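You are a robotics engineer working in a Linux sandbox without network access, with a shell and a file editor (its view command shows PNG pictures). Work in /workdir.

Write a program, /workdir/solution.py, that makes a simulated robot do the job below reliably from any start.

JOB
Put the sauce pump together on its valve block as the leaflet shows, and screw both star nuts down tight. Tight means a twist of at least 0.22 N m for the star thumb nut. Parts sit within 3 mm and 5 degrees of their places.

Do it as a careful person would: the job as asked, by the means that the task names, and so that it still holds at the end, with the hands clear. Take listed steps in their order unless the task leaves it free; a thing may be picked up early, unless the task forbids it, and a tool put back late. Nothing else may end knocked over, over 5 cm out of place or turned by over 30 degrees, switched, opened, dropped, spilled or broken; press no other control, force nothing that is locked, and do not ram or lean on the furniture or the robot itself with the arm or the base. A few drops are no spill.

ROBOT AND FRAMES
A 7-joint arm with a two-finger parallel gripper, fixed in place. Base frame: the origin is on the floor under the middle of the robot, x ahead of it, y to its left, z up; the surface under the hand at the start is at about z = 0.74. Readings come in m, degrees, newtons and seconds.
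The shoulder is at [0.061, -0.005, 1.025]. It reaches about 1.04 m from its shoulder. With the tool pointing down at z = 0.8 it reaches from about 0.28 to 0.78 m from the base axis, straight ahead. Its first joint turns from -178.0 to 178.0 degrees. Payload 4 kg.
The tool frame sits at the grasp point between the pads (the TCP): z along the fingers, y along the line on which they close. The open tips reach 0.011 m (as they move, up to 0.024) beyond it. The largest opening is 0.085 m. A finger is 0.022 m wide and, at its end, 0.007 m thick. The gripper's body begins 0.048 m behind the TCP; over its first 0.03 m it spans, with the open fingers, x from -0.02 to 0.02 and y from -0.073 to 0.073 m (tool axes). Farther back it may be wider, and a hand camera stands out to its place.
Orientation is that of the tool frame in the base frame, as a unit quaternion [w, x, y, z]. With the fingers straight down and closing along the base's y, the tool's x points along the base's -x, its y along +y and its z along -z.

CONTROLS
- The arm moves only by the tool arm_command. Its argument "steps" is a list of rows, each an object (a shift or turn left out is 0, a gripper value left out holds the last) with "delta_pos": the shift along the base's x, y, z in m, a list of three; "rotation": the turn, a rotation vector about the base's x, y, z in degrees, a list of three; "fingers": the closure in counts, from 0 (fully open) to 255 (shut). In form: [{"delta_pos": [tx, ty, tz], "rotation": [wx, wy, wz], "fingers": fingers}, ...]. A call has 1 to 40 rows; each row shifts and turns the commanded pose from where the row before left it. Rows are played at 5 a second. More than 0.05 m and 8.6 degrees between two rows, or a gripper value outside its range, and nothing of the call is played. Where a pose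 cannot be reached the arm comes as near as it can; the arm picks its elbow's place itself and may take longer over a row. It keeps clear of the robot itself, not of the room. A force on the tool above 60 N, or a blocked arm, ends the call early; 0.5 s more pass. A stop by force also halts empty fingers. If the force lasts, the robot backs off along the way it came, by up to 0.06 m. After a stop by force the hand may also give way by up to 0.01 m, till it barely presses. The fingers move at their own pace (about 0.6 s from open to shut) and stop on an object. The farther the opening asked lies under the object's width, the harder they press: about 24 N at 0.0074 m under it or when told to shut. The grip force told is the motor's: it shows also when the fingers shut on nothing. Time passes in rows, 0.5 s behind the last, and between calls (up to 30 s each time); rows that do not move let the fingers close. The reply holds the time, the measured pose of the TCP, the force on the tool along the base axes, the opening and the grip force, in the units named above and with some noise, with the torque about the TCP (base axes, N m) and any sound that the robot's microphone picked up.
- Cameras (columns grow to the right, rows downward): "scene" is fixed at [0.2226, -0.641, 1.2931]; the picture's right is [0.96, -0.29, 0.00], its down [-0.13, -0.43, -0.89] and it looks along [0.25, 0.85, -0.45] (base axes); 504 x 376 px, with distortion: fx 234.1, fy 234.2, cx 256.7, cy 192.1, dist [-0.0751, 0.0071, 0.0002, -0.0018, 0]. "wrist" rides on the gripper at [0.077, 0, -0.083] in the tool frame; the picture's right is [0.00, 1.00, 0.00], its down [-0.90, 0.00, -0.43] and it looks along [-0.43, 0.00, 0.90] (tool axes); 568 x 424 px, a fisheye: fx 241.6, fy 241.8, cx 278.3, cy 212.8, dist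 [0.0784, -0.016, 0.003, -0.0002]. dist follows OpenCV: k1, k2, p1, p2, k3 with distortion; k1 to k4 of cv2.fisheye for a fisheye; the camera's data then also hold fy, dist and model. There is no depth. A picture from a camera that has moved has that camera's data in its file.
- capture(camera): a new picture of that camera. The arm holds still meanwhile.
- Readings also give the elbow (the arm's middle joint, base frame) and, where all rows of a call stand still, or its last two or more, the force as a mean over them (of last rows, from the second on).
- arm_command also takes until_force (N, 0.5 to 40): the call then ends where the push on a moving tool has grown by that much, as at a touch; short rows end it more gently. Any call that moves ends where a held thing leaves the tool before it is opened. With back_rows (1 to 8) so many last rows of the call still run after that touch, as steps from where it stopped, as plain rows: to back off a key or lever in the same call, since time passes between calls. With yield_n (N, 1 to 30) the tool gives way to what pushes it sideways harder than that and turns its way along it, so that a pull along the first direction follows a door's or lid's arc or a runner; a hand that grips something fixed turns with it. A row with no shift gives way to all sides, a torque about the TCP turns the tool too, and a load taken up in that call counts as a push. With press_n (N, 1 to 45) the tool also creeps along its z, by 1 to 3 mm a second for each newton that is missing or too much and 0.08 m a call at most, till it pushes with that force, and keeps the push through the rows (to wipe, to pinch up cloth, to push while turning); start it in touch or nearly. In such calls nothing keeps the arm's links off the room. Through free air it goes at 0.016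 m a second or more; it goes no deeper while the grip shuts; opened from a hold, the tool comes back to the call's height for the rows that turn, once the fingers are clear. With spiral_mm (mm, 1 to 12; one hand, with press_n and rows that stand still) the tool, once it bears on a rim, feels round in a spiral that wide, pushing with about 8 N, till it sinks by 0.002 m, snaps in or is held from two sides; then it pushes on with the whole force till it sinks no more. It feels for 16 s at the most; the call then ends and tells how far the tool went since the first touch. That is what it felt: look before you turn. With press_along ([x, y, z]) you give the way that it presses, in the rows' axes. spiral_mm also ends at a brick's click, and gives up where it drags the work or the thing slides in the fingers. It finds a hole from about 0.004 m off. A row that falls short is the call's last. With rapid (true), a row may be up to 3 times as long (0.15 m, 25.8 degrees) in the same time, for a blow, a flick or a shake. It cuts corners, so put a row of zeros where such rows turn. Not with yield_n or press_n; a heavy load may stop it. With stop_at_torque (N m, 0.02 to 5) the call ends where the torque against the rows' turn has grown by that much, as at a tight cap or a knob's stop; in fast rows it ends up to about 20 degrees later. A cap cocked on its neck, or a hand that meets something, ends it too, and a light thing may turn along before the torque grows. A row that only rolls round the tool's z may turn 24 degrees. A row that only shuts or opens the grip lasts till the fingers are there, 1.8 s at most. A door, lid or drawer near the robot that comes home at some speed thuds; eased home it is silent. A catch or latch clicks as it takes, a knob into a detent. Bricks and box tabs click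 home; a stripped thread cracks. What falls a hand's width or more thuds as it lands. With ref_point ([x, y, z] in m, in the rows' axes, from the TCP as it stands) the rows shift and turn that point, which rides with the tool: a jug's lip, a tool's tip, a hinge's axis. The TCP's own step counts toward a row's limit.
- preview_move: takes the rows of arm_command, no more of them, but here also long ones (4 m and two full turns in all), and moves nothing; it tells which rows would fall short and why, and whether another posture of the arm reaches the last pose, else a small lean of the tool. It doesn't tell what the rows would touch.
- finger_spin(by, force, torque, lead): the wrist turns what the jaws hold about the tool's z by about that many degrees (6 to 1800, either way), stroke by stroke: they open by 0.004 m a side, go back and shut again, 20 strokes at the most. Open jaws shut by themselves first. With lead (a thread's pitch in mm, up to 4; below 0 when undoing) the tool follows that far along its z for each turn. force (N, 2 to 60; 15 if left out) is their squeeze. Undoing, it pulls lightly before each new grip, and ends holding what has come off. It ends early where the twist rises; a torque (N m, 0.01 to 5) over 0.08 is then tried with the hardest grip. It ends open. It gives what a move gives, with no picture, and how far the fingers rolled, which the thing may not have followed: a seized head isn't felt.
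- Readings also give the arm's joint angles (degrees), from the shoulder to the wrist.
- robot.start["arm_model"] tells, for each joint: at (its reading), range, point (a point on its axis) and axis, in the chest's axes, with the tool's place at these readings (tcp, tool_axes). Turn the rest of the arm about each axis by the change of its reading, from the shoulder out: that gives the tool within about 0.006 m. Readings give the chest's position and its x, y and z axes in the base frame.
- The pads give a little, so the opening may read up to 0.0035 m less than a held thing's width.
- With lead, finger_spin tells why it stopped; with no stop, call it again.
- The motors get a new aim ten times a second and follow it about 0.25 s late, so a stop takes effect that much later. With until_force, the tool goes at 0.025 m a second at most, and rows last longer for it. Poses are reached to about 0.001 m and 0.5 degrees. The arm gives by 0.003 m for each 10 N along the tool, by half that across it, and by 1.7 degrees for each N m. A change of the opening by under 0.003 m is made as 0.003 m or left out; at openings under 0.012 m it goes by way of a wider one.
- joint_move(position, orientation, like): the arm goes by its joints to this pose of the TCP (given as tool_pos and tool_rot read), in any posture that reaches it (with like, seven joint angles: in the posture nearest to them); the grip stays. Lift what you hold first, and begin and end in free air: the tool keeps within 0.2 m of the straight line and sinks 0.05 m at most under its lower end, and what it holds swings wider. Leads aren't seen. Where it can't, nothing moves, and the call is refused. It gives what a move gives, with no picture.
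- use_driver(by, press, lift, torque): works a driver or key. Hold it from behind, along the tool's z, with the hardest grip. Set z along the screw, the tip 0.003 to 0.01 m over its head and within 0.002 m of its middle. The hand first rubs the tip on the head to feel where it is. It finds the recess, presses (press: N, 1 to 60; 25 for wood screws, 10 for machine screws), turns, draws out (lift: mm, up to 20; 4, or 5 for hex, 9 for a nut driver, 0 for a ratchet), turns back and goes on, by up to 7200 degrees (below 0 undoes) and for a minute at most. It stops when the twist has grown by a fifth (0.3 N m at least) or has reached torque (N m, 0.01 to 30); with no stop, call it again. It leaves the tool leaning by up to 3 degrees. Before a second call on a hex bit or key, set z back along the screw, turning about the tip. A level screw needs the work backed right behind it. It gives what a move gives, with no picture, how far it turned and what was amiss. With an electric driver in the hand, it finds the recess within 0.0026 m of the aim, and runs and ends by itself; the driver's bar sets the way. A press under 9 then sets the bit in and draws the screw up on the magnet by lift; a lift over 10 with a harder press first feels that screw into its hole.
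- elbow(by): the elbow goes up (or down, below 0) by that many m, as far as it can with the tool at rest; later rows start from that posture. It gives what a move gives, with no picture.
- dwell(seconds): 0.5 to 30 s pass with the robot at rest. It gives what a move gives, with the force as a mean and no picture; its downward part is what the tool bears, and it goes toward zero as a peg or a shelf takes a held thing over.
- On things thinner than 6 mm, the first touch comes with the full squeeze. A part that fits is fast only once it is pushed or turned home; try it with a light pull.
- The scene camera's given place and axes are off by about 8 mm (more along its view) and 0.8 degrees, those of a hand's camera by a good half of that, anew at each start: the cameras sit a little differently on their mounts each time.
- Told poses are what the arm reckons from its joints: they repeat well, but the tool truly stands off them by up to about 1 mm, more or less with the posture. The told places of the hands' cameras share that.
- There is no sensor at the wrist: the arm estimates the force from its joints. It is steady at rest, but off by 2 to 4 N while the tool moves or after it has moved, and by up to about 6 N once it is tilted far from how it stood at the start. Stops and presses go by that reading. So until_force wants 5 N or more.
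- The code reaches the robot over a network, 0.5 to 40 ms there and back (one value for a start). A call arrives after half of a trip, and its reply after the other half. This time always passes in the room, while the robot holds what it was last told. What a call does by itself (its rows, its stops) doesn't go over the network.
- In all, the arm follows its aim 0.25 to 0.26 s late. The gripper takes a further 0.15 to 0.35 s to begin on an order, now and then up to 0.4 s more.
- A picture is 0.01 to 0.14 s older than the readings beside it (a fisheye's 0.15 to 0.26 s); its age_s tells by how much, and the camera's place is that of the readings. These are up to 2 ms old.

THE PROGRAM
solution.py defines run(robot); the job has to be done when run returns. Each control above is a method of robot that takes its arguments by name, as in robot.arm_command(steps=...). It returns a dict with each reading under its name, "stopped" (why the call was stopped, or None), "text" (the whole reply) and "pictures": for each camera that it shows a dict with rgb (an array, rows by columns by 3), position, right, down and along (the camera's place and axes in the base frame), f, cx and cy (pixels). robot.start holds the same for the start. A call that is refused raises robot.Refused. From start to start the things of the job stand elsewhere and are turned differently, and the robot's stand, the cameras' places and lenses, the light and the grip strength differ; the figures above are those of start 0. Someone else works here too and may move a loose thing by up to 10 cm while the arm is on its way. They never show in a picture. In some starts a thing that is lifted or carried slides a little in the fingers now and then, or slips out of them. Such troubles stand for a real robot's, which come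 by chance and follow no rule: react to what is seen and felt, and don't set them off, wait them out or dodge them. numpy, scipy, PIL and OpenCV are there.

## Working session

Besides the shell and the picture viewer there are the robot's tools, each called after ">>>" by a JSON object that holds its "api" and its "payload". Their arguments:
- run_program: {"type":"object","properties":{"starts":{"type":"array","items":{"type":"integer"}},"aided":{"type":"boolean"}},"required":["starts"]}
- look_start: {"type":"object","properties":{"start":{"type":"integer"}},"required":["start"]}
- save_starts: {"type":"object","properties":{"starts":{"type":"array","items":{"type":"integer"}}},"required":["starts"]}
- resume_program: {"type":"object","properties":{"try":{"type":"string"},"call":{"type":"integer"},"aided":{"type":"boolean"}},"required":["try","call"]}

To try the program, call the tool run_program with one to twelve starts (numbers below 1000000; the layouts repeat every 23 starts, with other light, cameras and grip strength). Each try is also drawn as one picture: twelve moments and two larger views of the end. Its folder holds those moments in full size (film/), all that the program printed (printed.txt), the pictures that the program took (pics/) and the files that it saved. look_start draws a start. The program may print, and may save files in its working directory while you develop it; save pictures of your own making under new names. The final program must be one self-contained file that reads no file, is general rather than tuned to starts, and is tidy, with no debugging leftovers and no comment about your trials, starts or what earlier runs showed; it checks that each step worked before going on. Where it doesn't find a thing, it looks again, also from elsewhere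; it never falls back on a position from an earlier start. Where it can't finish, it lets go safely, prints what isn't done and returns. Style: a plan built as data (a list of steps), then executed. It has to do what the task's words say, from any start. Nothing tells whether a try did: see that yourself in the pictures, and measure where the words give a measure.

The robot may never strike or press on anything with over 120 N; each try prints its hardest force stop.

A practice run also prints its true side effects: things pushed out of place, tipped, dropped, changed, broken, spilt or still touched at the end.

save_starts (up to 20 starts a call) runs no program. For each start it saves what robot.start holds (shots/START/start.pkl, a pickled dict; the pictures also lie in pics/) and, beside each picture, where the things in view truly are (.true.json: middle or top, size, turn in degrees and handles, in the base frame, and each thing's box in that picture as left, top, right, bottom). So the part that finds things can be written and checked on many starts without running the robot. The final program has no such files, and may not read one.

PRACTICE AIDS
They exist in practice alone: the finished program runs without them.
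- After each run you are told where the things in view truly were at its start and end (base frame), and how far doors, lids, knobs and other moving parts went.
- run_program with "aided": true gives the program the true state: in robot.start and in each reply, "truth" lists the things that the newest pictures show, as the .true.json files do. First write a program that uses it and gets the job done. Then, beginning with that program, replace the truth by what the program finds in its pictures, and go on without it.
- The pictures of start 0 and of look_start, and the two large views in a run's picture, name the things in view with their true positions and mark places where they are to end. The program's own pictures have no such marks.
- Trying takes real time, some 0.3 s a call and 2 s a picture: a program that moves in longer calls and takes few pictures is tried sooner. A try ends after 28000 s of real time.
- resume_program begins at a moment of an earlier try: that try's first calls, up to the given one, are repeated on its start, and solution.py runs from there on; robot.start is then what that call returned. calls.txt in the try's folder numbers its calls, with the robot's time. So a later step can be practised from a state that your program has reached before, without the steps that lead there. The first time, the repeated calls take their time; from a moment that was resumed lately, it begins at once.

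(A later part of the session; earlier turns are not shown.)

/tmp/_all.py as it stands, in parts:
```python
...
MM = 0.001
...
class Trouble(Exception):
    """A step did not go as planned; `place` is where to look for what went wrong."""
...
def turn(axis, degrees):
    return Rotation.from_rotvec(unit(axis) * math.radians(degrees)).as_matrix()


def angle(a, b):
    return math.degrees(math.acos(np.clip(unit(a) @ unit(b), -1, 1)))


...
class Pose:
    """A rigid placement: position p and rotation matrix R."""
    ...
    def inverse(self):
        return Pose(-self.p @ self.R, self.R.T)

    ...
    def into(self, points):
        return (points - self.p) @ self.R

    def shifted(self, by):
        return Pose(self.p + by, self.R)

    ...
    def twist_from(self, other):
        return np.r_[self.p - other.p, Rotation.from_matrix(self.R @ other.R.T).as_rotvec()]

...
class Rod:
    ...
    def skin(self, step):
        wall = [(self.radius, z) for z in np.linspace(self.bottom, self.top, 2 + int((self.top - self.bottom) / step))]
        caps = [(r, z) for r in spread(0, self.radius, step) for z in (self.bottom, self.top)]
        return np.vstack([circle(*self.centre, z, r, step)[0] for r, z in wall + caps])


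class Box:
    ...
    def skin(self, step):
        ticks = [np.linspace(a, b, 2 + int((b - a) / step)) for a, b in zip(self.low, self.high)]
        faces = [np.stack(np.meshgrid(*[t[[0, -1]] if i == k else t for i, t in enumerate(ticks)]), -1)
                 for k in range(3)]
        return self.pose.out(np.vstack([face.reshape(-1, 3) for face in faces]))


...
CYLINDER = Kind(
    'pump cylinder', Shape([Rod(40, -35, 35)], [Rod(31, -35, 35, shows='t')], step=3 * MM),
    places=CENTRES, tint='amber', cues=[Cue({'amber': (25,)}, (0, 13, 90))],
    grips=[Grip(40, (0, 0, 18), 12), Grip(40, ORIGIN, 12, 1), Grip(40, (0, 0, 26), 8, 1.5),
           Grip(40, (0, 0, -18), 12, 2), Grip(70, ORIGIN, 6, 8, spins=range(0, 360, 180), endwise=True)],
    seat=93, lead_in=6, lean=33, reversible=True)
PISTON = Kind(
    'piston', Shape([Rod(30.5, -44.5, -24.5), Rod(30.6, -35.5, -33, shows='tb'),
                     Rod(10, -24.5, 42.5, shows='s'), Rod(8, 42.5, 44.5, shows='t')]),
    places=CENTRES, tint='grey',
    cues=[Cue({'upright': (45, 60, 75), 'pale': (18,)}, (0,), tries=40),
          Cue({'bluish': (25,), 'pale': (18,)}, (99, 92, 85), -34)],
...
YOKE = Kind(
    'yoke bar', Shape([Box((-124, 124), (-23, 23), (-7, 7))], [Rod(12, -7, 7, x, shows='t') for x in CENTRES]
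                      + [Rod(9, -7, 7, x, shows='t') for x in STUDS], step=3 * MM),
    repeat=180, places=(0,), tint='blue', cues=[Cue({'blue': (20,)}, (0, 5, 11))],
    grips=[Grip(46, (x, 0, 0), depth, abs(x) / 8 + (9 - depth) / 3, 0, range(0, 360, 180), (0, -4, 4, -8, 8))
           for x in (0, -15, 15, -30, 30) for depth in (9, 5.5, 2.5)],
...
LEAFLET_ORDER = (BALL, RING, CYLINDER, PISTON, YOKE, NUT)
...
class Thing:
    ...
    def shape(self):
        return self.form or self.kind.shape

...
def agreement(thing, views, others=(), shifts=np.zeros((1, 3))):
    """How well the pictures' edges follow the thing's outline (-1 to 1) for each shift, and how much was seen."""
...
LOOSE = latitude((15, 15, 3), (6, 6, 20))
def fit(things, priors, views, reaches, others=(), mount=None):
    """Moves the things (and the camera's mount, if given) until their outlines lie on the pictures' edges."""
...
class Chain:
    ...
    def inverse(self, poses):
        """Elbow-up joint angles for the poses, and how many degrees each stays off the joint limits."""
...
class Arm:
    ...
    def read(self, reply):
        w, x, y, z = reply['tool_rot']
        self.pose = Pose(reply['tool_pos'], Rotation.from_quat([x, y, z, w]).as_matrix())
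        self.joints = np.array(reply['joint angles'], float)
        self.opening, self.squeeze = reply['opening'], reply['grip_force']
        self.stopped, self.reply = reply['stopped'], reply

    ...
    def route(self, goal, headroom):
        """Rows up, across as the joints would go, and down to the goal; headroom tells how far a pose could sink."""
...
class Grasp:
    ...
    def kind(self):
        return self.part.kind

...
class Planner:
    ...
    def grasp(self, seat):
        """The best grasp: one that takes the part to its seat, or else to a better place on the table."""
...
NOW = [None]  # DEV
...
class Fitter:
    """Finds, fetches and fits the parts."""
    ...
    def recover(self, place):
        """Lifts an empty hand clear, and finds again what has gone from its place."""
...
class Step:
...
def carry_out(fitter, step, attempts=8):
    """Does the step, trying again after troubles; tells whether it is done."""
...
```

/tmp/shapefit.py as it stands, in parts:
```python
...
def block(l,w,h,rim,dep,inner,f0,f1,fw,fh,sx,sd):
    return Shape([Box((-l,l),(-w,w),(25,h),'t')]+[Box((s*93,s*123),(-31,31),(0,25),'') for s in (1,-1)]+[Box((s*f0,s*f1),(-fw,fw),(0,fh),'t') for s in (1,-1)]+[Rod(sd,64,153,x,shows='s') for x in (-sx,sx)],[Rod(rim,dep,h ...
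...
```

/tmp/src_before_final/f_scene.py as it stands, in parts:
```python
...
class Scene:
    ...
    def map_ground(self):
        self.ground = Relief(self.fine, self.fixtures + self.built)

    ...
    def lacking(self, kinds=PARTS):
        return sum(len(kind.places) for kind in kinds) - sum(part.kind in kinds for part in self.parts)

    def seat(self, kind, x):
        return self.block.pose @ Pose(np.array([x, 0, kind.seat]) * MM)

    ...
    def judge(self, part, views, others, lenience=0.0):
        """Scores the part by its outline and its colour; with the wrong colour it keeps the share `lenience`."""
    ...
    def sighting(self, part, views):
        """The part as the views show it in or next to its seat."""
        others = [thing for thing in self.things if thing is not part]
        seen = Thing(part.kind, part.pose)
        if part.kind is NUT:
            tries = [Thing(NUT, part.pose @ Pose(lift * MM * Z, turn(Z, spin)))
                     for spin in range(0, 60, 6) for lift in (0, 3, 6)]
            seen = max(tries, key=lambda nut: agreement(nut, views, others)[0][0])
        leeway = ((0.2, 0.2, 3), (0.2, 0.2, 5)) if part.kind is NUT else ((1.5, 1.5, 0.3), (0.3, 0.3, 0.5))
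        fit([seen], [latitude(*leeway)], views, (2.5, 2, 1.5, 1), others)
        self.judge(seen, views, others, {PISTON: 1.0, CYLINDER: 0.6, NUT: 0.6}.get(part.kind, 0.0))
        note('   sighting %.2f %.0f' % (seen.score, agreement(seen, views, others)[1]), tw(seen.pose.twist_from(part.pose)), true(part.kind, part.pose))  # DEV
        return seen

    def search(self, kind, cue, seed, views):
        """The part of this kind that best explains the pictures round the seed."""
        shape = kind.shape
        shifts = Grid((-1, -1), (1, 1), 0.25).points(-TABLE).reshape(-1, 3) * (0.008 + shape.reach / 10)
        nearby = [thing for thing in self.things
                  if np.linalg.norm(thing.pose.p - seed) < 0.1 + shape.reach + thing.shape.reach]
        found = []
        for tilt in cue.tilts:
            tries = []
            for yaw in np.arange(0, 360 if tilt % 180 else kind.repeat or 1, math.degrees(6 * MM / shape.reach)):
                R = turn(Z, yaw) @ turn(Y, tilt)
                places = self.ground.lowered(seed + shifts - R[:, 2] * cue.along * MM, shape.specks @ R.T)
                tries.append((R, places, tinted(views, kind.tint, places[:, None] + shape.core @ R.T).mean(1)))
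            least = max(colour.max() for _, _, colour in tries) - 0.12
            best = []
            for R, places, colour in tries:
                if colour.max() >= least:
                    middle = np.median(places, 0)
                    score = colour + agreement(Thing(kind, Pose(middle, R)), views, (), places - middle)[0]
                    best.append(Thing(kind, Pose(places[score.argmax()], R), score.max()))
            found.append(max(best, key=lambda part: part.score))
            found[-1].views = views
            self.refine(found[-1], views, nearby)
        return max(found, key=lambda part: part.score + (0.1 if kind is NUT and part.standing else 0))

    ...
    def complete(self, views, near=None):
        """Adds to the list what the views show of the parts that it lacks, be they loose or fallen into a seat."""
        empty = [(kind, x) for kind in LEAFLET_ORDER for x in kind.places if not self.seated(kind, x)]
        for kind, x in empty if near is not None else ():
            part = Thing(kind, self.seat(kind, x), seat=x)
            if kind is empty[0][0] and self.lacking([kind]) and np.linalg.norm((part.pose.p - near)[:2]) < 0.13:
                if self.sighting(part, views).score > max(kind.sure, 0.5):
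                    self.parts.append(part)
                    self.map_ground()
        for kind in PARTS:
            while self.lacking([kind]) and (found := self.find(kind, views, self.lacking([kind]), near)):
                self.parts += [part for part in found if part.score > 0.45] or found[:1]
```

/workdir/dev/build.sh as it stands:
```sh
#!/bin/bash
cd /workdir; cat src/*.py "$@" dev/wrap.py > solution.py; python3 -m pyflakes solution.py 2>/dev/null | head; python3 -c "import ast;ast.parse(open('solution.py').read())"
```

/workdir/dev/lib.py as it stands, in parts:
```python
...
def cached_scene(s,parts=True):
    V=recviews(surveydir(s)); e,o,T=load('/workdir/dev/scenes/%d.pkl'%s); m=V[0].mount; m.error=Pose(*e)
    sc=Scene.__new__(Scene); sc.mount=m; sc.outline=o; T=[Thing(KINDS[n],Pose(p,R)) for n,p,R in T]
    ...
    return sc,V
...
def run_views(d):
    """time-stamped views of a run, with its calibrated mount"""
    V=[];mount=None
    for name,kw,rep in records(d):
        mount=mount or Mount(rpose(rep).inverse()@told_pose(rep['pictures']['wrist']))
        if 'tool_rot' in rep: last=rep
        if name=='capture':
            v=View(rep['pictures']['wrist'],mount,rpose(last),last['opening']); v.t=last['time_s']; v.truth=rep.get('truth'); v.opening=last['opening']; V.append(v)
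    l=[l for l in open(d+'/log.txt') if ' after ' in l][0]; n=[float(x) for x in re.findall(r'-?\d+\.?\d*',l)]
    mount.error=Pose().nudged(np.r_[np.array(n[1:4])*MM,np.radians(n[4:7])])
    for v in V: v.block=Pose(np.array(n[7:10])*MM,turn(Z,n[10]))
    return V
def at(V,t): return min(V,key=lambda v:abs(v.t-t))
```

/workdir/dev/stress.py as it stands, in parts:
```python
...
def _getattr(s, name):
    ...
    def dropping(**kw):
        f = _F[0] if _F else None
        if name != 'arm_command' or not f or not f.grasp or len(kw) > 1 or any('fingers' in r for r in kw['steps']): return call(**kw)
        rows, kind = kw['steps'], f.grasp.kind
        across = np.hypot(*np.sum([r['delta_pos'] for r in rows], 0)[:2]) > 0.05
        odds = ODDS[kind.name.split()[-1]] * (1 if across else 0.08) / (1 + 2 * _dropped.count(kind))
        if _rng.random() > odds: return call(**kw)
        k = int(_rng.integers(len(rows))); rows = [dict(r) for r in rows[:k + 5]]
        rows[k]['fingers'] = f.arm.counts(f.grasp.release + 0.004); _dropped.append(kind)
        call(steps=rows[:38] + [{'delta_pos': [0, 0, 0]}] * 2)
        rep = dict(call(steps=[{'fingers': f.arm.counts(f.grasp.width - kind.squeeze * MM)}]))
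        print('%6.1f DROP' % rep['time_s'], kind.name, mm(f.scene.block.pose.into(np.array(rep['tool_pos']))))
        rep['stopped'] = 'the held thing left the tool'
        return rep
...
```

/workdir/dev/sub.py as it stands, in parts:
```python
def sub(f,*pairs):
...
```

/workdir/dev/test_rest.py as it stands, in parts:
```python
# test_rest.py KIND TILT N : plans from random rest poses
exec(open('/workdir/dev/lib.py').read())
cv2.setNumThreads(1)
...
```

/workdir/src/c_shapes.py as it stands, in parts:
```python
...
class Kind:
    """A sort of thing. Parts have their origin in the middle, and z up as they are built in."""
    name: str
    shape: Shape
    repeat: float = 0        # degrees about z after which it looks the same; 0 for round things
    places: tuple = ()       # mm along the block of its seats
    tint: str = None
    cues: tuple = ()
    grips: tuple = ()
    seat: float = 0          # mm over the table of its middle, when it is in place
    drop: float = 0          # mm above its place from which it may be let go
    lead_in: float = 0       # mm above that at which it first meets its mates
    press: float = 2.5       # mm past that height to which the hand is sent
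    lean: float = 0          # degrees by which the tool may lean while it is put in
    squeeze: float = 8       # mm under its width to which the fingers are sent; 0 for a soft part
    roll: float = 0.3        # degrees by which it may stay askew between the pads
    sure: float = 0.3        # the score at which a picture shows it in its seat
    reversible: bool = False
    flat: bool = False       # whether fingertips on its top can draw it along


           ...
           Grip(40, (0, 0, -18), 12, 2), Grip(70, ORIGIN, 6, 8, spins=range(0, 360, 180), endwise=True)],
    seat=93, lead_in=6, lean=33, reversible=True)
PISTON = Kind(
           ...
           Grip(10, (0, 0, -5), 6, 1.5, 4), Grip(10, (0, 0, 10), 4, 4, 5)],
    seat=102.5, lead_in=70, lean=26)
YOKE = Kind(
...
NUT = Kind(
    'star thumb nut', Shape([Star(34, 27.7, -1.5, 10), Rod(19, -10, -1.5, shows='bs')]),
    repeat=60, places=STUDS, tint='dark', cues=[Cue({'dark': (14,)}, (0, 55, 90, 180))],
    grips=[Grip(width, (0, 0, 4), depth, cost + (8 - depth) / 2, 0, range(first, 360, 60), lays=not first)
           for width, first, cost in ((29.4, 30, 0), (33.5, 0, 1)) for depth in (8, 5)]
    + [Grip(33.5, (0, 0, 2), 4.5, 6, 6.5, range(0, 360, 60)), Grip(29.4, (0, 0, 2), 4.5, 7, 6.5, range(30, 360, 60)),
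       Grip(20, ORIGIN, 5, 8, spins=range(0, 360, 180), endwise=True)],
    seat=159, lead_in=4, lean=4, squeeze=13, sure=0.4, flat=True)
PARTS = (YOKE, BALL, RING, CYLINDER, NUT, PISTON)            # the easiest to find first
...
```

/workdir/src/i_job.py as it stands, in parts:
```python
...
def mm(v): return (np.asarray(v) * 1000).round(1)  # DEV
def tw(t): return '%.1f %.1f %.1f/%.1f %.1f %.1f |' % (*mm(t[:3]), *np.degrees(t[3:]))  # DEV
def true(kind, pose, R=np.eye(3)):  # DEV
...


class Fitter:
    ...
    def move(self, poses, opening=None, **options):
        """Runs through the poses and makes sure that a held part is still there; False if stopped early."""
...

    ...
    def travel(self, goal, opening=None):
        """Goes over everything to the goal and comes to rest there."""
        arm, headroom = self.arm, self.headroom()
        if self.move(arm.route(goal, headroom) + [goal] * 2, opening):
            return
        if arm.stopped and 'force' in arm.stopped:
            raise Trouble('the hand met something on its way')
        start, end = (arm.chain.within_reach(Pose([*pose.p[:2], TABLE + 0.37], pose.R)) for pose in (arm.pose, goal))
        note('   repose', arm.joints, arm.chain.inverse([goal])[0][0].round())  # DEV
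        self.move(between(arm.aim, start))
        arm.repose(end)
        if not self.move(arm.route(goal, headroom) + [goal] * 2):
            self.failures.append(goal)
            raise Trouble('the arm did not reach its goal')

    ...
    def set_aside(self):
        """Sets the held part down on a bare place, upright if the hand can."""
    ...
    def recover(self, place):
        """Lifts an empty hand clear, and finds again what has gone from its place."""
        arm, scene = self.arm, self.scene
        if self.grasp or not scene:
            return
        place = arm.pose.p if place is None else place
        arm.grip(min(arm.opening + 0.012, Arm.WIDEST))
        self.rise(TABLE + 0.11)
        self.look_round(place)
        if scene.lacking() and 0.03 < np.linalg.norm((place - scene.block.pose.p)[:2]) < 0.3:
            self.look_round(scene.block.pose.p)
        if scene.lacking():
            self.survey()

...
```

View /workdir/view/cock.png

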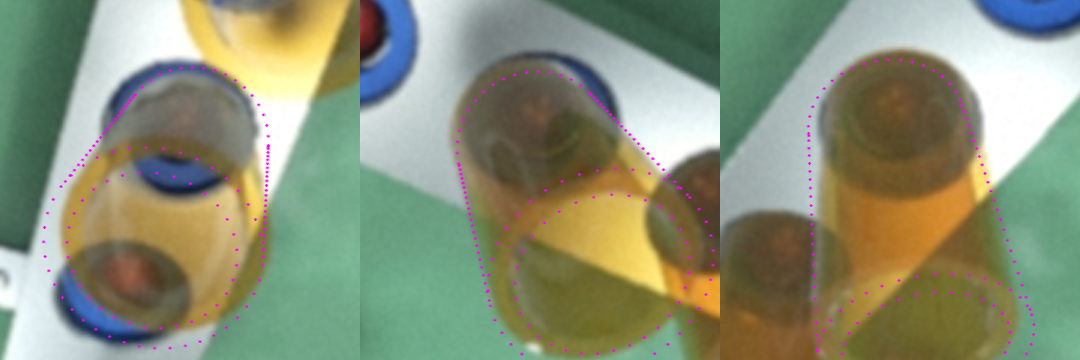

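```bash
cd /workdir && python3 - <<'EOF'
exec(open('/workdir/dev/sub.py').read())
sub('/workdir/src/f_scene.py',
("""    def search(self, kind, cue, seed, views):""",
'''    def caught(self, kind, seat, views):
        """The loose part that best explains the views if it has fallen onto that seat and stuck askew or too high."""
        foot, tries = Pose(kind.shape.skin[:, 2].min() * Z), []
        lifts = np.arange(0, kind.lead_in + 9, 2)[:, None] * MM * Z
        for tilt, yaw in [(0, 0), *itertools.product((6, 12, 18), range(0, 360, 30))]:
            pose = seat @ foot @ Pose(R=turn(turn(Z, yaw) @ X, tilt)) @ foot.inverse()
            scores = agreement(Thing(kind, pose), views, self.things, lifts)[0]
            tries.append(Thing(kind, pose.shifted(lifts[scores.argmax()]), scores.max(), views))
        part = max(tries, key=lambda part: part.score)
        fit([part], [LOOSE], views, (3, 2, 1.5), self.things)
        self.judge(part, views, self.things, 0.6)
        return part

    def fallen_in(self, kind, x, views):
        """The part that the views show in that seat or caught on it, if they show one."""
        part = Thing(kind, self.seat(kind, x), seat=x)
        part.score = self.sighting(part, views).score
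        if kind in (CYLINDER, PISTON, YOKE):
            caught = self.caught(kind, part.pose, views)
            note('   caught %.2f' % caught.score, tw(caught.pose.twist_from(part.pose)), true(kind, caught.pose))  # DEV
            astray = angle(caught.pose.axis, Z) > 5 or caught.pose.p[2] - part.pose.p[2] > 5 * MM
            part = caught if astray and caught.score > part.score else part
        return part if part.score > max(kind.sure, 0.5) else None

    def search(self, kind, cue, seed, views):'''),
("""            part = Thing(kind, self.seat(kind, x), seat=x)
            if kind is empty[0][0] and self.lacking([kind]) and np.linalg.norm((part.pose.p - near)[:2]) < 0.13:
                if self.sighting(part, views).score > max(kind.sure, 0.5):
                    self.parts.append(part)
                    self.map_ground()
""","""            close = np.linalg.norm((self.seat(kind, x).p - near)[:2]) < 0.13
            if close and kind is empty[0][0] and self.lacking([kind]) and (part := self.fallen_in(kind, x, views)):
                self.parts.append(part)
                self.map_ground()
"""))
sub('/workdir/src/i_job.py',
('''        """Goes over everything to the goal and comes to rest there."""
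        arm, headroom = self.arm, self.headroom()
        if self.move(arm.route(goal, headroom) + [goal] * 2, opening):
            return
        if arm.stopped and 'force' in arm.stopped:
            raise Trouble('the hand met something on its way')
''','''        """Goes over everything to the goal and comes to rest there; warily if a part like the held one is astray."""
        arm, headroom = self.arm, self.headroom()
        wary = {'until_force': 12} if self.grasp and self.scene.lacking([self.grasp.kind]) else {}
        if self.move(arm.route(goal, headroom) + [goal] * 2, opening, **wary):
            return
        if 'force' in (arm.stopped or '') or np.linalg.norm(arm.reply['ft_force']) > 20:
            arm.aim = arm.pose
            self.move([arm.aim.shifted(0.02 * Z)])
            raise Trouble('the hand met something on its way')
'''),
("""        if not self.move(arm.route(goal, headroom) + [goal] * 2):
""","""        if not self.move(arm.route(goal, headroom) + [goal] * 2, **wary):
            arm.aim = arm.pose
"""),
('''        """Lifts an empty hand clear, and finds again what has gone from its place."""
        arm, scene = self.arm, self.scene
        if self.grasp or not scene:
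            return
        place = arm.pose.p if place is None else place
''','''        """Empties the hand, lifts it clear, and finds again what has gone from its place."""
        arm, scene = self.arm, self.scene
        if not scene:
            return
        place = arm.pose.p if place is None else place
        if self.grasp:
            self.set_aside()
'''))
EOF
cat > dev/t_cock.py <<'EOF'
exec(open('/workdir/dev/lib.py').read())
def note(*w): print(*w)
for d,t,n,nx in (('runs/040_start111',325.1,2,1),('runs/040_start110',217.5,2,0),('runs/040_start105',430,3,None),('runs/040_start109',480,3,None),('runs/040_start105',700,4,0),('runs/040_start108',577,4,0)):
    V=run_views(d); L=[l for l in open(d+'/log.txt') if ' round ' in l]; t=min((float(l.split()[0]) for l in L),key=lambda u:abs(u-t))
    k=V.index(at(V,t)); W=V[k-2:k+1]
    sc,_=cached_scene(23+int(d.split('start')[1])%23); sc.block.pose=V[0].block; kind=LEAFLET_ORDER[n]
    sc.parts=[Thing(k,sc.seat(k,x),seat=x) for k in LEAFLET_ORDER[:n] for x in k.places]+[Thing(kind,sc.seat(kind,x),seat=x) for x in kind.places[:nx or 0]]; sc.map_ground()
    print(d,t,kind.name)
    for x in kind.places[nx or 0:]:
        t0=time.time(); p=sc.fallen_in(kind,x,W); print(' ',x,p and (p.seat,mm(sc.block.pose.into(p.pose.p)),round(angle(p.pose.axis,Z)),round(p.score,2)),'%.1fs'%(time.time()-t0))
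EOF
python3 dev/t_cock.py | cut -c1-110
```

```text
runs/040_start111 325.1 pump cylinder
   sighting 0.28 1494 0.1 0.0 -0.3/0.4 -0.2 -0.0 | 
   caught 0.56 3.0 -1.7 5.1/2.9 4.9 0.2 | 
  0 (None, array([-1.7, -3. , 98.1]), 6, np.float64(0.56)) 0.7s
   sighting 0.03 1546 -0.1 -0.2 0.3/-0.3 0.3 -0.0 | 
   caught 0.17 -5.9 2.8 -1.2/-7.0 -11.1 -0.9 | 
  58 None 0.2s
runs/040_start110 217.5 pump cylinder
   sighting 0.16 1119 0.4 -1.0 0.4/-0.9 0.1 0.0 | 
   caught 0.18 0.3 -10.8 -0.0/18.9 0.0 -0.0 | 
  -58 None 0.6s
   sighting 0.06 1759 0.4 -0.0 0.1/-0.1 0.1 -0.0 | 
   caught 0.10 -3.4 0.3 0.1/-0.0 -6.6 0.1 | 
  0 None 0.4s
   sighting 0.04 1415 0.7 -0.3 -0.1/-0.2 -0.4 0.0 | 
   caught 0.17 0.0 6.8 -0.5/-12.6 -0.6 0.8 | 
  58 None 0.3s
runs/040_start105 426.5 piston
   sighting 0.60 381 0.8 -0.7 0.4/0.0 -0.0 -0.0 | 
   caught 0.38 0.9 -0.2 0.7/0.6 -0.2 -0.0 | 
  -58 (-58, array([-58. ,   0. , 102.5]), 0, np.float64(0.6)) 0.8s
   sighting -0.05 421 -0.4 -0.1 0.1/-0.1 -0.1 -0.0 | 
   caught 0.13 -3.4 14.3 2.3/-16.5 -5.4 2.1 | 
  0 None 0.3s
   sighting 0.06 325 0.8 -0.2 -0.4/-0.4 -0.3 0.0 | 
   caught 0.23 -13.9 4.2 2.8/-4.7 -18.1 0.3 | 
  58 None 0.3s
runs/040_start109 478.1 piston
   sighting 0.57 269 -0.1 0.1 -0.0/0.7 0.0 0.0 | 
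   caught 0.34 -0.1 0.2 0.1/1.2 -0.1 -0.1 | 
  -58 (-58, array([-58. ,   0. , 102.5]), 0, np.float64(0.57)) 0.8s
   sighting 0.71 389 -0.3 0.9 -0.1/0.4 1.0 0.0 | 
   caught 0.53 -0.3 0.8 -0.2/0.5 1.3 0.0 | 
  0 (0, array([  0. ,   0. , 102.5]), 0, np.float64(0.71)) 0.4s
   sighting 0.64 418 0.2 0.2 0.0/0.0 -0.0 0.0 | 
   caught 0.38 0.2 0.1 0.5/-0.2 -0.0 0.0 | 
  58 (58, array([ 58. ,  -0. , 102.5]), 0, np.float64(0.64)) 0.4s
runs/040_start105 699.1 yoke bar
   sighting 0.00 3015 -0.0 -0.4 -0.2/0.3 0.4 -0.2 | 
   caught 0.14 -1.7 -1.6 3.2/13.3 -14.1 0.3 | 
  0 None 1.1s
runs/040_start108 575.5 yoke bar
   sighting 0.00 3373 -0.2 0.5 0.8/0.2 0.1 0.0 | 
   caught 0.10 2.8 -0.1 30.0/0.0 15.4 0.0 | 
  0 None 1.0s
```

```bash
cd /workdir && python3 - <<'EOF'
exec(open('/workdir/dev/sub.py').read())
sub('/workdir/src/f_scene.py',
("""        lifts = np.arange(0, kind.lead_in + 9, 2)[:, None] * MM * Z
""","""        shifts = np.array(list(itertools.product((-4, -2, 0, 2, 4), (-4, -2, 0, 2, 4), range(0, kind.lead_in + 7, 3))))
"""),
("""views, self.things, lifts)[0]
            tries.append(Thing(kind, pose.shifted(lifts[scores.argmax()]), scores.max(), views))""",
"""views, self.things, shifts * MM)[0]
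            tries.append(Thing(kind, pose.shifted(shifts[scores.argmax()] * MM), scores.max(), views))"""),
("self.judge(part, views, self.things, 0.6)","self.judge(part, views, self.things, kind.lenience)"),
("{PISTON: 1.0, CYLINDER: 0.6, NUT: 0.6}.get(part.kind, 0.0)","part.kind.lenience"))
sub('/workdir/src/c_shapes.py',
("    reversible: bool = False\n","    lenience: float = 0      # the share of that score that counts even if its colour does not show there\n    reversible: bool = False\n"),
("lean=33, reversible","lean=33, lenience=0.6, reversible"),
("lead_in=70, lean=26)","lead_in=70, lean=26, lenience=1)"),
("squeeze=13, sure=0.4,","squeeze=13, sure=0.4, lenience=0.6,"))
EOF
python3 dev/t_cock.py | grep -v sighting | cut -c1-110
```

```text
runs/040_start111 325.1 pump cylinder
   caught 0.66 3.2 -2.8 3.1/6.4 5.3 1.6 | 
  0 (None, array([-2.8, -3.2, 96.1]), 8, np.float64(0.66)) 0.8s
   caught 0.18 -7.3 3.3 0.6/-8.7 -14.9 -0.1 | 
  58 None 0.3s
runs/040_start110 217.5 pump cylinder
   caught 0.18 -0.0 -8.1 -2.4/16.0 0.2 0.6 | 
  -58 None 0.7s
   caught 0.13 -4.9 7.5 0.9/-15.6 -9.6 1.3 | 
  0 None 0.4s
   caught 0.19 -1.7 9.6 -2.9/-18.1 -0.9 2.0 | 
  58 None 0.3s
runs/040_start105 426.5 piston
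   caught 0.62 0.8 -1.5 0.8/-0.8 -0.4 -0.0 | 
  -58 (-58, array([-58. ,   0. , 102.5]), 0, np.float64(0.6)) 1.0s
   caught 0.30 -1.9 17.1 6.1/-17.6 -5.9 2.5 | 
  0 None 0.4s
   caught 0.27 -11.7 3.7 21.9/-4.1 -16.4 0.6 | 
  58 None 0.5s
runs/040_start109 478.1 piston
   caught 0.56 -0.1 -0.0 -0.6/1.1 -0.1 -0.0 | 
  -58 (-58, array([-58. ,   0. , 102.5]), 0, np.float64(0.57)) 0.9s
   caught 0.71 -0.3 0.8 -0.2/0.5 1.3 0.0 | 
  0 (0, array([  0. ,   0. , 102.5]), 0, np.float64(0.71)) 0.5s
   caught 0.64 0.2 0.1 0.5/-0.2 -0.0 0.0 | 
  58 (58, array([ 58. ,  -0. , 102.5]), 0, np.float64(0.64)) 0.4s
runs/040_start105 699.1 yoke bar
   caught 0.00 -1.8 -6.1 -1.4/12.3 -12.3 -0.1 | 
  0 None 1.2s
runs/040_start108 575.5 yoke bar
   caught 0.00 -2.6 -2.3 6.6/0.1 10.9 -0.0 | 
  0 None 1.1s
```

```bash
cd /workdir && awk '$2>306 && $2<309' runs/040_start111/calls.txt; cat > dev/t_cock2.py <<'EOF'
def note(*w):
    if w[0].split()[0] in ("round","shove","grasp","aside","survey","stop","caught","left","taken"): print("%6.1f"%NOW[0].reply["time_s"],*[str(x)[:60] for x in w])
def test(f):
    sc,arm=f.scene,f.arm
    sc.parts=([Thing(k,sc.seat(k,x),0.7,seat=x) for k in LEAFLET_ORDER[:2] for x in k.places]+[Thing(CYLINDER,sc.seat(CYLINDER,-58),0.7,seat=-58)]
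      +[p for p in sc.parts if p.kind in LEAFLET_ORDER[3:] or (p.kind is CYLINDER and np.linalg.norm(p.pose.p[:2]-[0.302,0.327])<0.03)]); sc.map_ground()
    f.recover(None)
    print(carry_out(f,Step('cyl',Fitter.fit_part,(CYLINDER,0))))
EOF
python3 dev/mkres.py runs/040_start111 dev/t_cock2.py
```

```text
202 306.1 s arm_command
203 307.8 s arm_command
```

>>> {"api": "resume_program", "payload": {"try": "040_start111", "call": 203, "aided": true}}

```text
start 111: the program ran to its end; ended at 348 s after 28 calls; force stops 0; side effects: none; picture: runs/041_start111/film.png
truly, at the start (base frame, m): valve ball middle [0.575, 0.265, 0.751], turned -83.0 degrees; seal ring middle [0.503, 0.626, 0.76], turned 79.0 degrees; pump cylinder middle [0.302, 0.327, 0.775], turned -131.0 degrees; piston middle [0.425, -0.273, 0.784], turned -13.0 degrees; valve ball middle [0.611, 0.55, 0.759], turned -71.0 degrees; seal ring middle [0.489, 0.552, 0.76], turned 79.0 degrees; pump cylinder middle [0.287, 0.454, 0.775], turned -144.0 degrees; piston middle [0.358, -0.075, 0.792], turned 86.0 degrees; valve ball middle [0.553, 0.517, 0.759], turned 134.0 degrees; seal ring middle [0.476, 0.478, 0.76], turned 79.0 degrees; pump cylinder middle [0.388, 0.311, 0.775], turned 120.0 degrees; piston middle [0.59, 0.104, 0.784], turned 148.0 degrees; yoke bar middle [0.377, 0.035, 0.76], turned 166.0 degrees; star thumb nut middle [0.344, 0.249, 0.75], turned -167.0 degrees; star thumb nut middle [0.341, -0.178, 0.758], turned -88.0 degrees
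truly, at the end (base frame, m): seal ring middle [0.495, 0.277, 0.795], turned 165.0 degrees; pump cylinder middle [0.302, 0.327, 0.775], turned -131.0 degrees; piston middle [0.425, -0.273, 0.784], turned -13.0 degrees; valve ball middle [0.494, 0.279, 0.781], turned -132.0 degrees; pump cylinder middle [0.494, 0.162, 0.833], turned 171.0 degrees; piston middle [0.358, -0.075, 0.792], turned 86.0 degrees; pump cylinder middle [0.495, 0.221, 0.833], turned 123.0 degrees; piston middle [0.59, 0.104, 0.784], turned 148.0 degrees; yoke bar middle [0.377, 0.035, 0.76], turned 166.0 degrees; star thumb nut middle [0.344, 0.249, 0.75], turned -167.0 degrees; star thumb nut middle [0.341, -0.178, 0.758], turned -88.0 degrees; leaflet middle [0.774, 0.136, 0.873], turned -93.0 degrees; piston drain board middle [0.446, -0.075, 0.75], turned -90.0 degrees; seal drain board middle [0.501, 0.55, 0.749], turned -101.0 degrees
 325.9    caught 0.64 2.9 -2.9 3.1/6.7 5.3 1.5 | TRUE -0.8 0.1 -0.1 tilt 11 (9)
 325.9 round [494.9 220.8 877.6] bar 0.88 tilt 13 nut 0.73 tilt 0 piston 0.68 tilt 0 cylinder lacking 0
 325.9 grasp pump cylinder [497.8 217.9 836.1] tilt 9 cost 4.2 slant 1 grip 0 open 58
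 328.9 grasp pump cylinder [497.8 218.  836.2] tilt 9 cost 4.3 slant 2 grip 0 open 66
 336.8    taken 0.66 -0.5 0.1 0.7/0.2 1.1 -0.1 | TRUE 0.5 -0.7 0.2 tilt 11 (10)
 345.2    left 0.2 -0.1 -0.8/-0.2 -0.3 0.4 | [0.4, 0.0, 2.2] [-0.21, 0.18, -0.05]
True
```

```bash
cd /workdir; sed -i 's/^ODDS = .*/ODDS = dict(ball=0.15, ring=0.3, cylinder=0.1, piston=0.7, bar=0.5, nut=0.8)/; s/(1 + 2 \* _dropped.count(kind))/(1 + _dropped.count(kind))/' dev/stress.py; sh dev/build.sh; cat dev/stress.py >> solution.py; python3 -c "import ast;ast.parse(open('solution.py').read())"; df -h /workdir | tail -1
```

```text
/dev/vda        252G   11G   72G  13% /
```

>>> {"api": "run_program", "payload": {"starts": [112,113,114,115,116,117,118], "aided": true}}

```text
start 112: the program ran to its end; ended at 836 s after 456 calls; force stops 0; side effects: none; picture: runs/042_start112/film.png
truly, at the start (base frame, m): valve ball middle [0.408, 0.441, 0.751], turned -125.0 degrees; seal ring middle [0.543, 0.545, 0.76], turned 90.0 degrees; pump cylinder middle [0.438, 0.245, 0.775], turned -147.0 degrees; piston middle [0.452, 0.101, 0.784], turned 171.0 degrees; valve ball middle [0.759, 0.606, 0.751], turned -38.0 degrees; seal ring middle [0.543, 0.47, 0.76], turned 90.0 degrees; pump cylinder middle [0.703, 0.206, 0.775], turned -27.0 degrees; piston middle [0.494, 0.153, 0.784], turned -82.0 degrees; valve ball middle [0.798, 0.541, 0.751], turned -142.0 degrees; seal ring middle [0.543, 0.395, 0.76], turned 90.0 degrees; pump cylinder middle [0.754, 0.295, 0.775], turned 35.0 degrees; piston middle [0.372, -0.077, 0.784], turned -128.0 degrees; yoke bar middle [0.73, -0.049, 0.747], turned -84.0 degrees; star thumb nut middle [0.73, -0.29, 0.75], turned 26.0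 degrees; star thumb nut middle [0.389, 0.053, 0.75], turned -94.0 degrees
truly, at the end (base frame, m): pump cylinder middle [0.595, 0.111, 0.828], turned -164.0 degrees; piston middle [0.595, 0.111, 0.838], turned 154.0 degrees; pump cylinder middle [0.595, 0.17, 0.833], turned -28.0 degrees; piston middle [0.595, 0.17, 0.843], turned -73.0 degrees; pump cylinder middle [0.595, 0.227, 0.838], turned 76.0 degrees; piston middle [0.595, 0.226, 0.847], turned -104.0 degrees; yoke bar middle [0.508, 0.145, 0.763], turned -91.0 degrees; star thumb nut middle [0.73, -0.29, 0.75], turned 26.0 degrees; star thumb nut middle [0.389, 0.053, 0.75], turned -94.0 degrees; piston drain board middle [0.555, -0.13, 0.75], turned -90.0 degrees; seal drain board middle [0.555, 0.47, 0.749], turned -90.0 degrees

start 113: the program ran to its end; ended at 1345 s after 655 calls; force stops 0; side effects: none; picture: runs/042_start113/film.png
truly, at the start (base frame, m): valve ball middle [0.459, 0.032, 0.751], turned -125.0 degrees; seal ring middle [0.52, 0.319, 0.76], turned 86.0 degrees; pump cylinder middle [0.571, 0.452, 0.775], turned 102.0 degrees; piston middle [0.67, -0.05, 0.784], turned 99.0 degrees; valve ball middle [0.786, 0.182, 0.751], turned 68.0 degrees; seal ring middle [0.515, 0.244, 0.76], turned 86.0 degrees; pump cylinder middle [0.688, 0.439, 0.775], turned -167.0 degrees; piston middle [0.528, -0.408, 0.792], turned 52.0 degrees; valve ball middle [0.412, 0.274, 0.759], turned 118.0 degrees; seal ring middle [0.51, 0.169, 0.76], turned 86.0 degrees; pump cylinder middle [0.389, 0.044, 0.775], turned -112.0 degrees; piston middle [0.542, -0.071, 0.784], turned -176.0 degrees; yoke bar middle [0.622, -0.409, 0.763], turned 84.0 degrees; star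 thumb nut middle [0.486, -0.042, 0.75], turned -54.0 degrees; star thumb nut middle [0.735, -0.496, 0.758], turned 33.0 degrees; seal drain board middle [0.527, 0.243, 0.749], turned -94.0 degrees
truly, at the end (base frame, m): pump cylinder middle [0.595, -0.087, 0.833], turned 25.0 degrees; piston middle [0.595, -0.03, 0.843], turned 100.0 degrees; pump cylinder middle [0.594, 0.028, 0.833], turned -161.0 degrees; piston middle [0.595, -0.087, 0.843], turned 100.0 degrees; pump cylinder middle [0.595, -0.03, 0.833], turned -154.0 degrees; piston middle [0.594, 0.028, 0.842], turned -161.0 degrees; yoke bar middle [0.511, -0.032, 0.763], turned 83.0 degrees; star thumb nut middle [0.406, -0.049, 0.753], turned -73.0 degrees; star thumb nut middle [0.735, -0.496, 0.758], turned 33.0 degrees; seal drain board middle [0.528, 0.243, 0.749], turned -94.0 degrees; leaflet middle [0.91, -0.07, 0.873], turned -90.0 degrees

start 114: the program ran to its end; ended at 2400 s after 1000 calls; force stops 0; side effects: none; picture: runs/042_start114/film.png
truly, at the start (base frame, m): valve ball middle [0.502, 0.356, 0.751], turned -135.0 degrees; seal ring middle [0.543, 0.645, 0.76], turned 90.0 degrees; pump cylinder middle [0.408, 0.373, 0.775], turned -64.0 degrees; piston middle [0.63, -0.197, 0.784], turned 179.0 degrees; valve ball middle [0.542, 0.423, 0.751], turned -2.0 degrees; seal ring middle [0.543, 0.57, 0.76], turned 90.0 degrees; pump cylinder middle [0.508, 0.749, 0.775], turned -60.0 degrees; piston middle [0.395, -0.043, 0.784], turned -45.0 degrees; valve ball middle [0.735, 0.595, 0.751], turned -117.0 degrees; seal ring middle [0.543, 0.495, 0.76], turned 90.0 degrees; pump cylinder middle [0.698, 0.192, 0.775], turned -14.0 degrees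; piston middle [0.571, -0.028, 0.792], turned -110.0 degrees; yoke bar middle [0.486, 0.195, 0.752], turned -51.0 degrees; star thumb nut middle [0.526, -0.174, 0.755], turned -164.0 degrees; star thumb nut middle [0.488, -0.035, 0.758], turned -91.0 degrees; piston drain board middle [0.589, -0.01, 0.75], turned -84.0 degrees
truly, at the end (base frame, m): valve ball middle [0.596, 0.211, 0.781], turned -159.0 degrees; pump cylinder middle [0.77, -0.036, 0.76], turned -91.0 degrees; piston middle [0.609, 0.188, 0.818], turned -144.0 degrees; pump cylinder middle [0.595, 0.328, 0.833], turned -30.0 degrees; piston middle [0.596, 0.328, 0.843], turned 117.0 degrees; seal ring middle [0.612, 0.188, 0.811], turned -40.0 degrees; pump cylinder middle [0.595, 0.271, 0.833], turned -1.0 degrees; piston middle [0.595, 0.271, 0.843], turned 88.0 degrees; yoke bar middle [0.485, 0.195, 0.752], turned -51.0 degrees; star thumb nut middle [0.526, -0.174, 0.755], turned -164.0 degrees; star thumb nut middle [0.488, -0.035, 0.758], turned -91.0 degrees; piston drain board middle [0.589, -0.01, 0.75], turned -84.0 degrees; seal drain board middle [0.555, 0.57, 0.749], turned -90.0 degrees; leaflet middle [0.908, 0.174, 0.873], turned -84.0 degrees
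CRASH                                                                                ~~~~^^^^^^
  File "solution.py", line 2087, in call
    if rep.get('time_s', 0) > 2400: raise RuntimeError('dev time cap')
                                    ^^^^^^^^^^^^^^^^^^^^^^^^^^^^^^^^^^
RuntimeError: dev time cap

start 115: the program ran to its end; ended at 1274 s after 566 calls; force stops 0; side effects: none; picture: runs/042_start115/film.png
truly, at the start (base frame, m): valve ball middle [0.419, 0.414, 0.751], turned 83.0 degrees; seal ring middle [0.621, 0.507, 0.76], turned 87.0 degrees; pump cylinder middle [0.429, 0.256, 0.775], turned -104.0 degrees; piston middle [0.481, 0.0, 0.784], turned 176.0 degrees; valve ball middle [0.494, 0.343, 0.759], turned 117.0 degrees; seal ring middle [0.616, 0.432, 0.76], turned 87.0 degrees; pump cylinder middle [0.515, 0.204, 0.775], turned -122.0 degrees; piston middle [0.531, 0.077, 0.784], turned -159.0 degrees; seal ring middle [0.612, 0.357, 0.76], turned 87.0 degrees; pump cylinder middle [0.746, 0.242, 0.775], turned 21.0 degrees; piston middle [0.813, -0.115, 0.784], turned -96.0 degrees; yoke bar middle [0.527, -0.19, 0.765], turned -88.0 degrees; star thumb nut middle [0.729, -0.055, 0.75], turned 40.0 degrees; star thumb nut middle [0.431, -0.32, 0.758], turned -137.0 degrees
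truly, at the end (base frame, m): pump cylinder middle [0.645, 0.063, 0.833], turned -135.0 degrees; piston middle [0.646, 0.179, 0.843], turned -144.0 degrees; pump cylinder middle [0.646, 0.12, 0.833], turned -135.0 degrees; piston middle [0.645, 0.063, 0.842], turned -161.0 degrees; pump cylinder middle [0.646, 0.178, 0.833], turned 37.0 degrees; piston middle [0.646, 0.12, 0.842], turned -61.0 degrees; yoke bar middle [0.645, 0.12, 0.875], turned -90.0 degrees; star thumb nut middle [0.645, 0.012, 0.892], turned -32.0 degrees; star thumb nut middle [0.645, 0.228, 0.892], turned -134.0 degrees; seal drain board middle [0.628, 0.432, 0.749], turned -94.0 degrees; leaflet middle [0.965, 0.041, 0.873], turned -90.0 degrees

start 116: the program ran to its end; ended at 1516 s after 639 calls; force stops 0; side effects: none; picture: runs/042_start116/film.png
truly, at the start (base frame, m): valve ball middle [0.393, 0.704, 0.751], turned -42.0 degrees; seal ring middle [0.211, 0.557, 0.76], turned 135.0 degrees; pump cylinder middle [0.329, 0.279, 0.775], turned -136.0 degrees; piston middle [0.472, 0.061, 0.784], turned -47.0 degrees; valve ball middle [0.162, 0.64, 0.751], turned -54.0 degrees; seal ring middle [0.264, 0.504, 0.76], turned 135.0 degrees; pump cylinder middle [0.261, 0.265, 0.775], turned 141.0 degrees; piston middle [0.44, 0.231, 0.784], turned -177.0 degrees; valve ball middle [0.083, 0.471, 0.751], turned -45.0 degrees; seal ring middle [0.317, 0.451, 0.76], turned 135.0 degrees; pump cylinder middle [0.436, 0.132, 0.775], turned 127.0 degrees; piston middle [0.825, 0.141, 0.792], turned 143.0 degrees; yoke bar middle [0.82, 0.002, 0.755], turned -170.0 degrees; star thumb nut middle [0.694, 0.207, 0.758], turned -124.0 degrees; star thumb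 nut middle [0.566, 0.007, 0.75], turned -13.0 degrees
truly, at the end (base frame, m): pump cylinder middle [0.513, 0.329, 0.833], turned -151.0 degrees; piston middle [0.513, 0.329, 0.842], turned -13.0 degrees; pump cylinder middle [0.472, 0.37, 0.833], turned 82.0 degrees; piston middle [0.554, 0.288, 0.842], turned 171.0 degrees; pump cylinder middle [0.554, 0.288, 0.833], turned 143.0 degrees; piston middle [0.472, 0.371, 0.843], turned 68.0 degrees; yoke bar middle [0.513, 0.329, 0.875], turned 135.0 degrees; star thumb nut middle [0.436, 0.405, 0.892], turned 122.0 degrees; star thumb nut middle [0.589, 0.252, 0.892], turned -164.0 degrees; seal drain board middle [0.272, 0.513, 0.749], turned -45.0 degrees; leaflet middle [0.65, 0.594, 0.873], turned -33.0 degrees

start 117: the program ran to its end; ended at 1012 s after 600 calls; force stops 0; side effects: none; picture: runs/042_start117/film.png
truly, at the start (base frame, m): valve ball middle [0.485, 0.167, 0.751], turned -87.0 degrees; seal ring middle [0.524, 0.521, 0.76], turned 92.0 degrees; pump cylinder middle [0.439, 0.229, 0.775], turned 9.0 degrees; piston middle [0.725, 0.148, 0.784], turned 76.0 degrees; valve ball middle [0.371, 0.391, 0.751], turned 122.0 degrees; seal ring middle [0.526, 0.446, 0.76], turned 92.0 degrees; pump cylinder middle [0.694, 0.255, 0.775], turned -91.0 degrees; piston middle [0.442, 0.091, 0.784], turned -27.0 degrees; valve ball middle [0.42, 0.53, 0.759], turned -137.0 degrees; seal ring middle [0.528, 0.371, 0.76], turned 92.0 degrees; pump cylinder middle [0.673, 0.073, 0.775], turned 72.0 degrees; piston middle [0.703, -0.024, 0.784], turned -39.0 degrees; yoke bar middle [0.584, -0.227, 0.765], turned 91.0 degrees; star thumb nut middle [0.434, 0.017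, 0.75], turned 118.0 degrees; star thumb nut middle [0.845, -0.17, 0.75], turned 106.0 degrees
truly, at the end (base frame, m): pump cylinder middle [0.595, 0.061, 0.833], turned -19.0 degrees; pump cylinder middle [0.596, 0.121, 0.833], turned -105.0 degrees; piston middle [0.595, 0.061, 0.843], turned -26.0 degrees; pump cylinder middle [0.595, 0.178, 0.833], turned 69.0 degrees; piston middle [0.596, 0.121, 0.843], turned -16.0 degrees; yoke bar middle [0.502, 0.119, 0.805], turned -17.0 degrees; star thumb nut middle [0.434, 0.017, 0.75], turned 118.0 degrees; star thumb nut middle [0.845, -0.17, 0.75], turned 106.0 degrees; piston drain board middle [0.542, -0.168, 0.75], turned -87.0 degrees

start 118: the program ran to its end; ended at 1724 s after 729 calls; force stops 0; side effects: pump piston was dropped, not set down; pump yoke was dropped, not set down; picture: runs/042_start118/film.png
truly, at the start (base frame, m): valve ball middle [0.373, 0.362, 0.751], turned -48.0 degrees; seal ring middle [0.443, 0.595, 0.76], turned 90.0 degrees; pump cylinder middle [0.669, 0.402, 0.775], turned -129.0 degrees; piston middle [0.57, 0.264, 0.784], turned 85.0 degrees; valve ball middle [0.305, 0.522, 0.751], turned 71.0 degrees; seal ring middle [0.443, 0.52, 0.76], turned 90.0 degrees; pump cylinder middle [0.347, 0.299, 0.775], turned 144.0 degrees; piston middle [0.619, 0.231, 0.784], turned -174.0 degrees; valve ball middle [0.286, 0.29, 0.751], turned -159.0 degrees; seal ring middle [0.443, 0.445, 0.76], turned 90.0 degrees; pump cylinder middle [0.378, 0.212, 0.775], turned 120.0 degrees; piston middle [0.269, 0.002, 0.784], turned -113.0 degrees; yoke bar middle [0.598, -0.166, 0.762], turned -1.0 degrees; star thumb nut middle [0.446, 0.248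, 0.75], turned 30.0 degrees; star thumb nut middle [0.339, 0.017, 0.758], turned -60.0 degrees
truly, at the end (base frame, m): pump cylinder middle [0.495, 0.277, 0.833], turned 104.0 degrees; piston middle [0.496, 0.161, 0.842], turned 85.0 degrees; pump cylinder middle [0.495, 0.162, 0.833], turned 133.0 degrees; piston middle [0.495, 0.277, 0.842], turned -150.0 degrees; pump cylinder middle [0.495, 0.22, 0.833], turned 105.0 degrees; piston middle [0.495, 0.22, 0.842], turned -128.0 degrees; yoke bar middle [0.496, 0.22, 0.875], turned 90.0 degrees; star thumb nut middle [0.495, 0.328, 0.892], turned -30.0 degrees; star thumb nut middle [0.495, 0.112, 0.892], turned -116.0 degrees; seal drain board middle [0.455, 0.52, 0.749], turned -90.0 degrees; leaflet middle [0.787, 0.142, 0.873], turned -91.0 degrees
```

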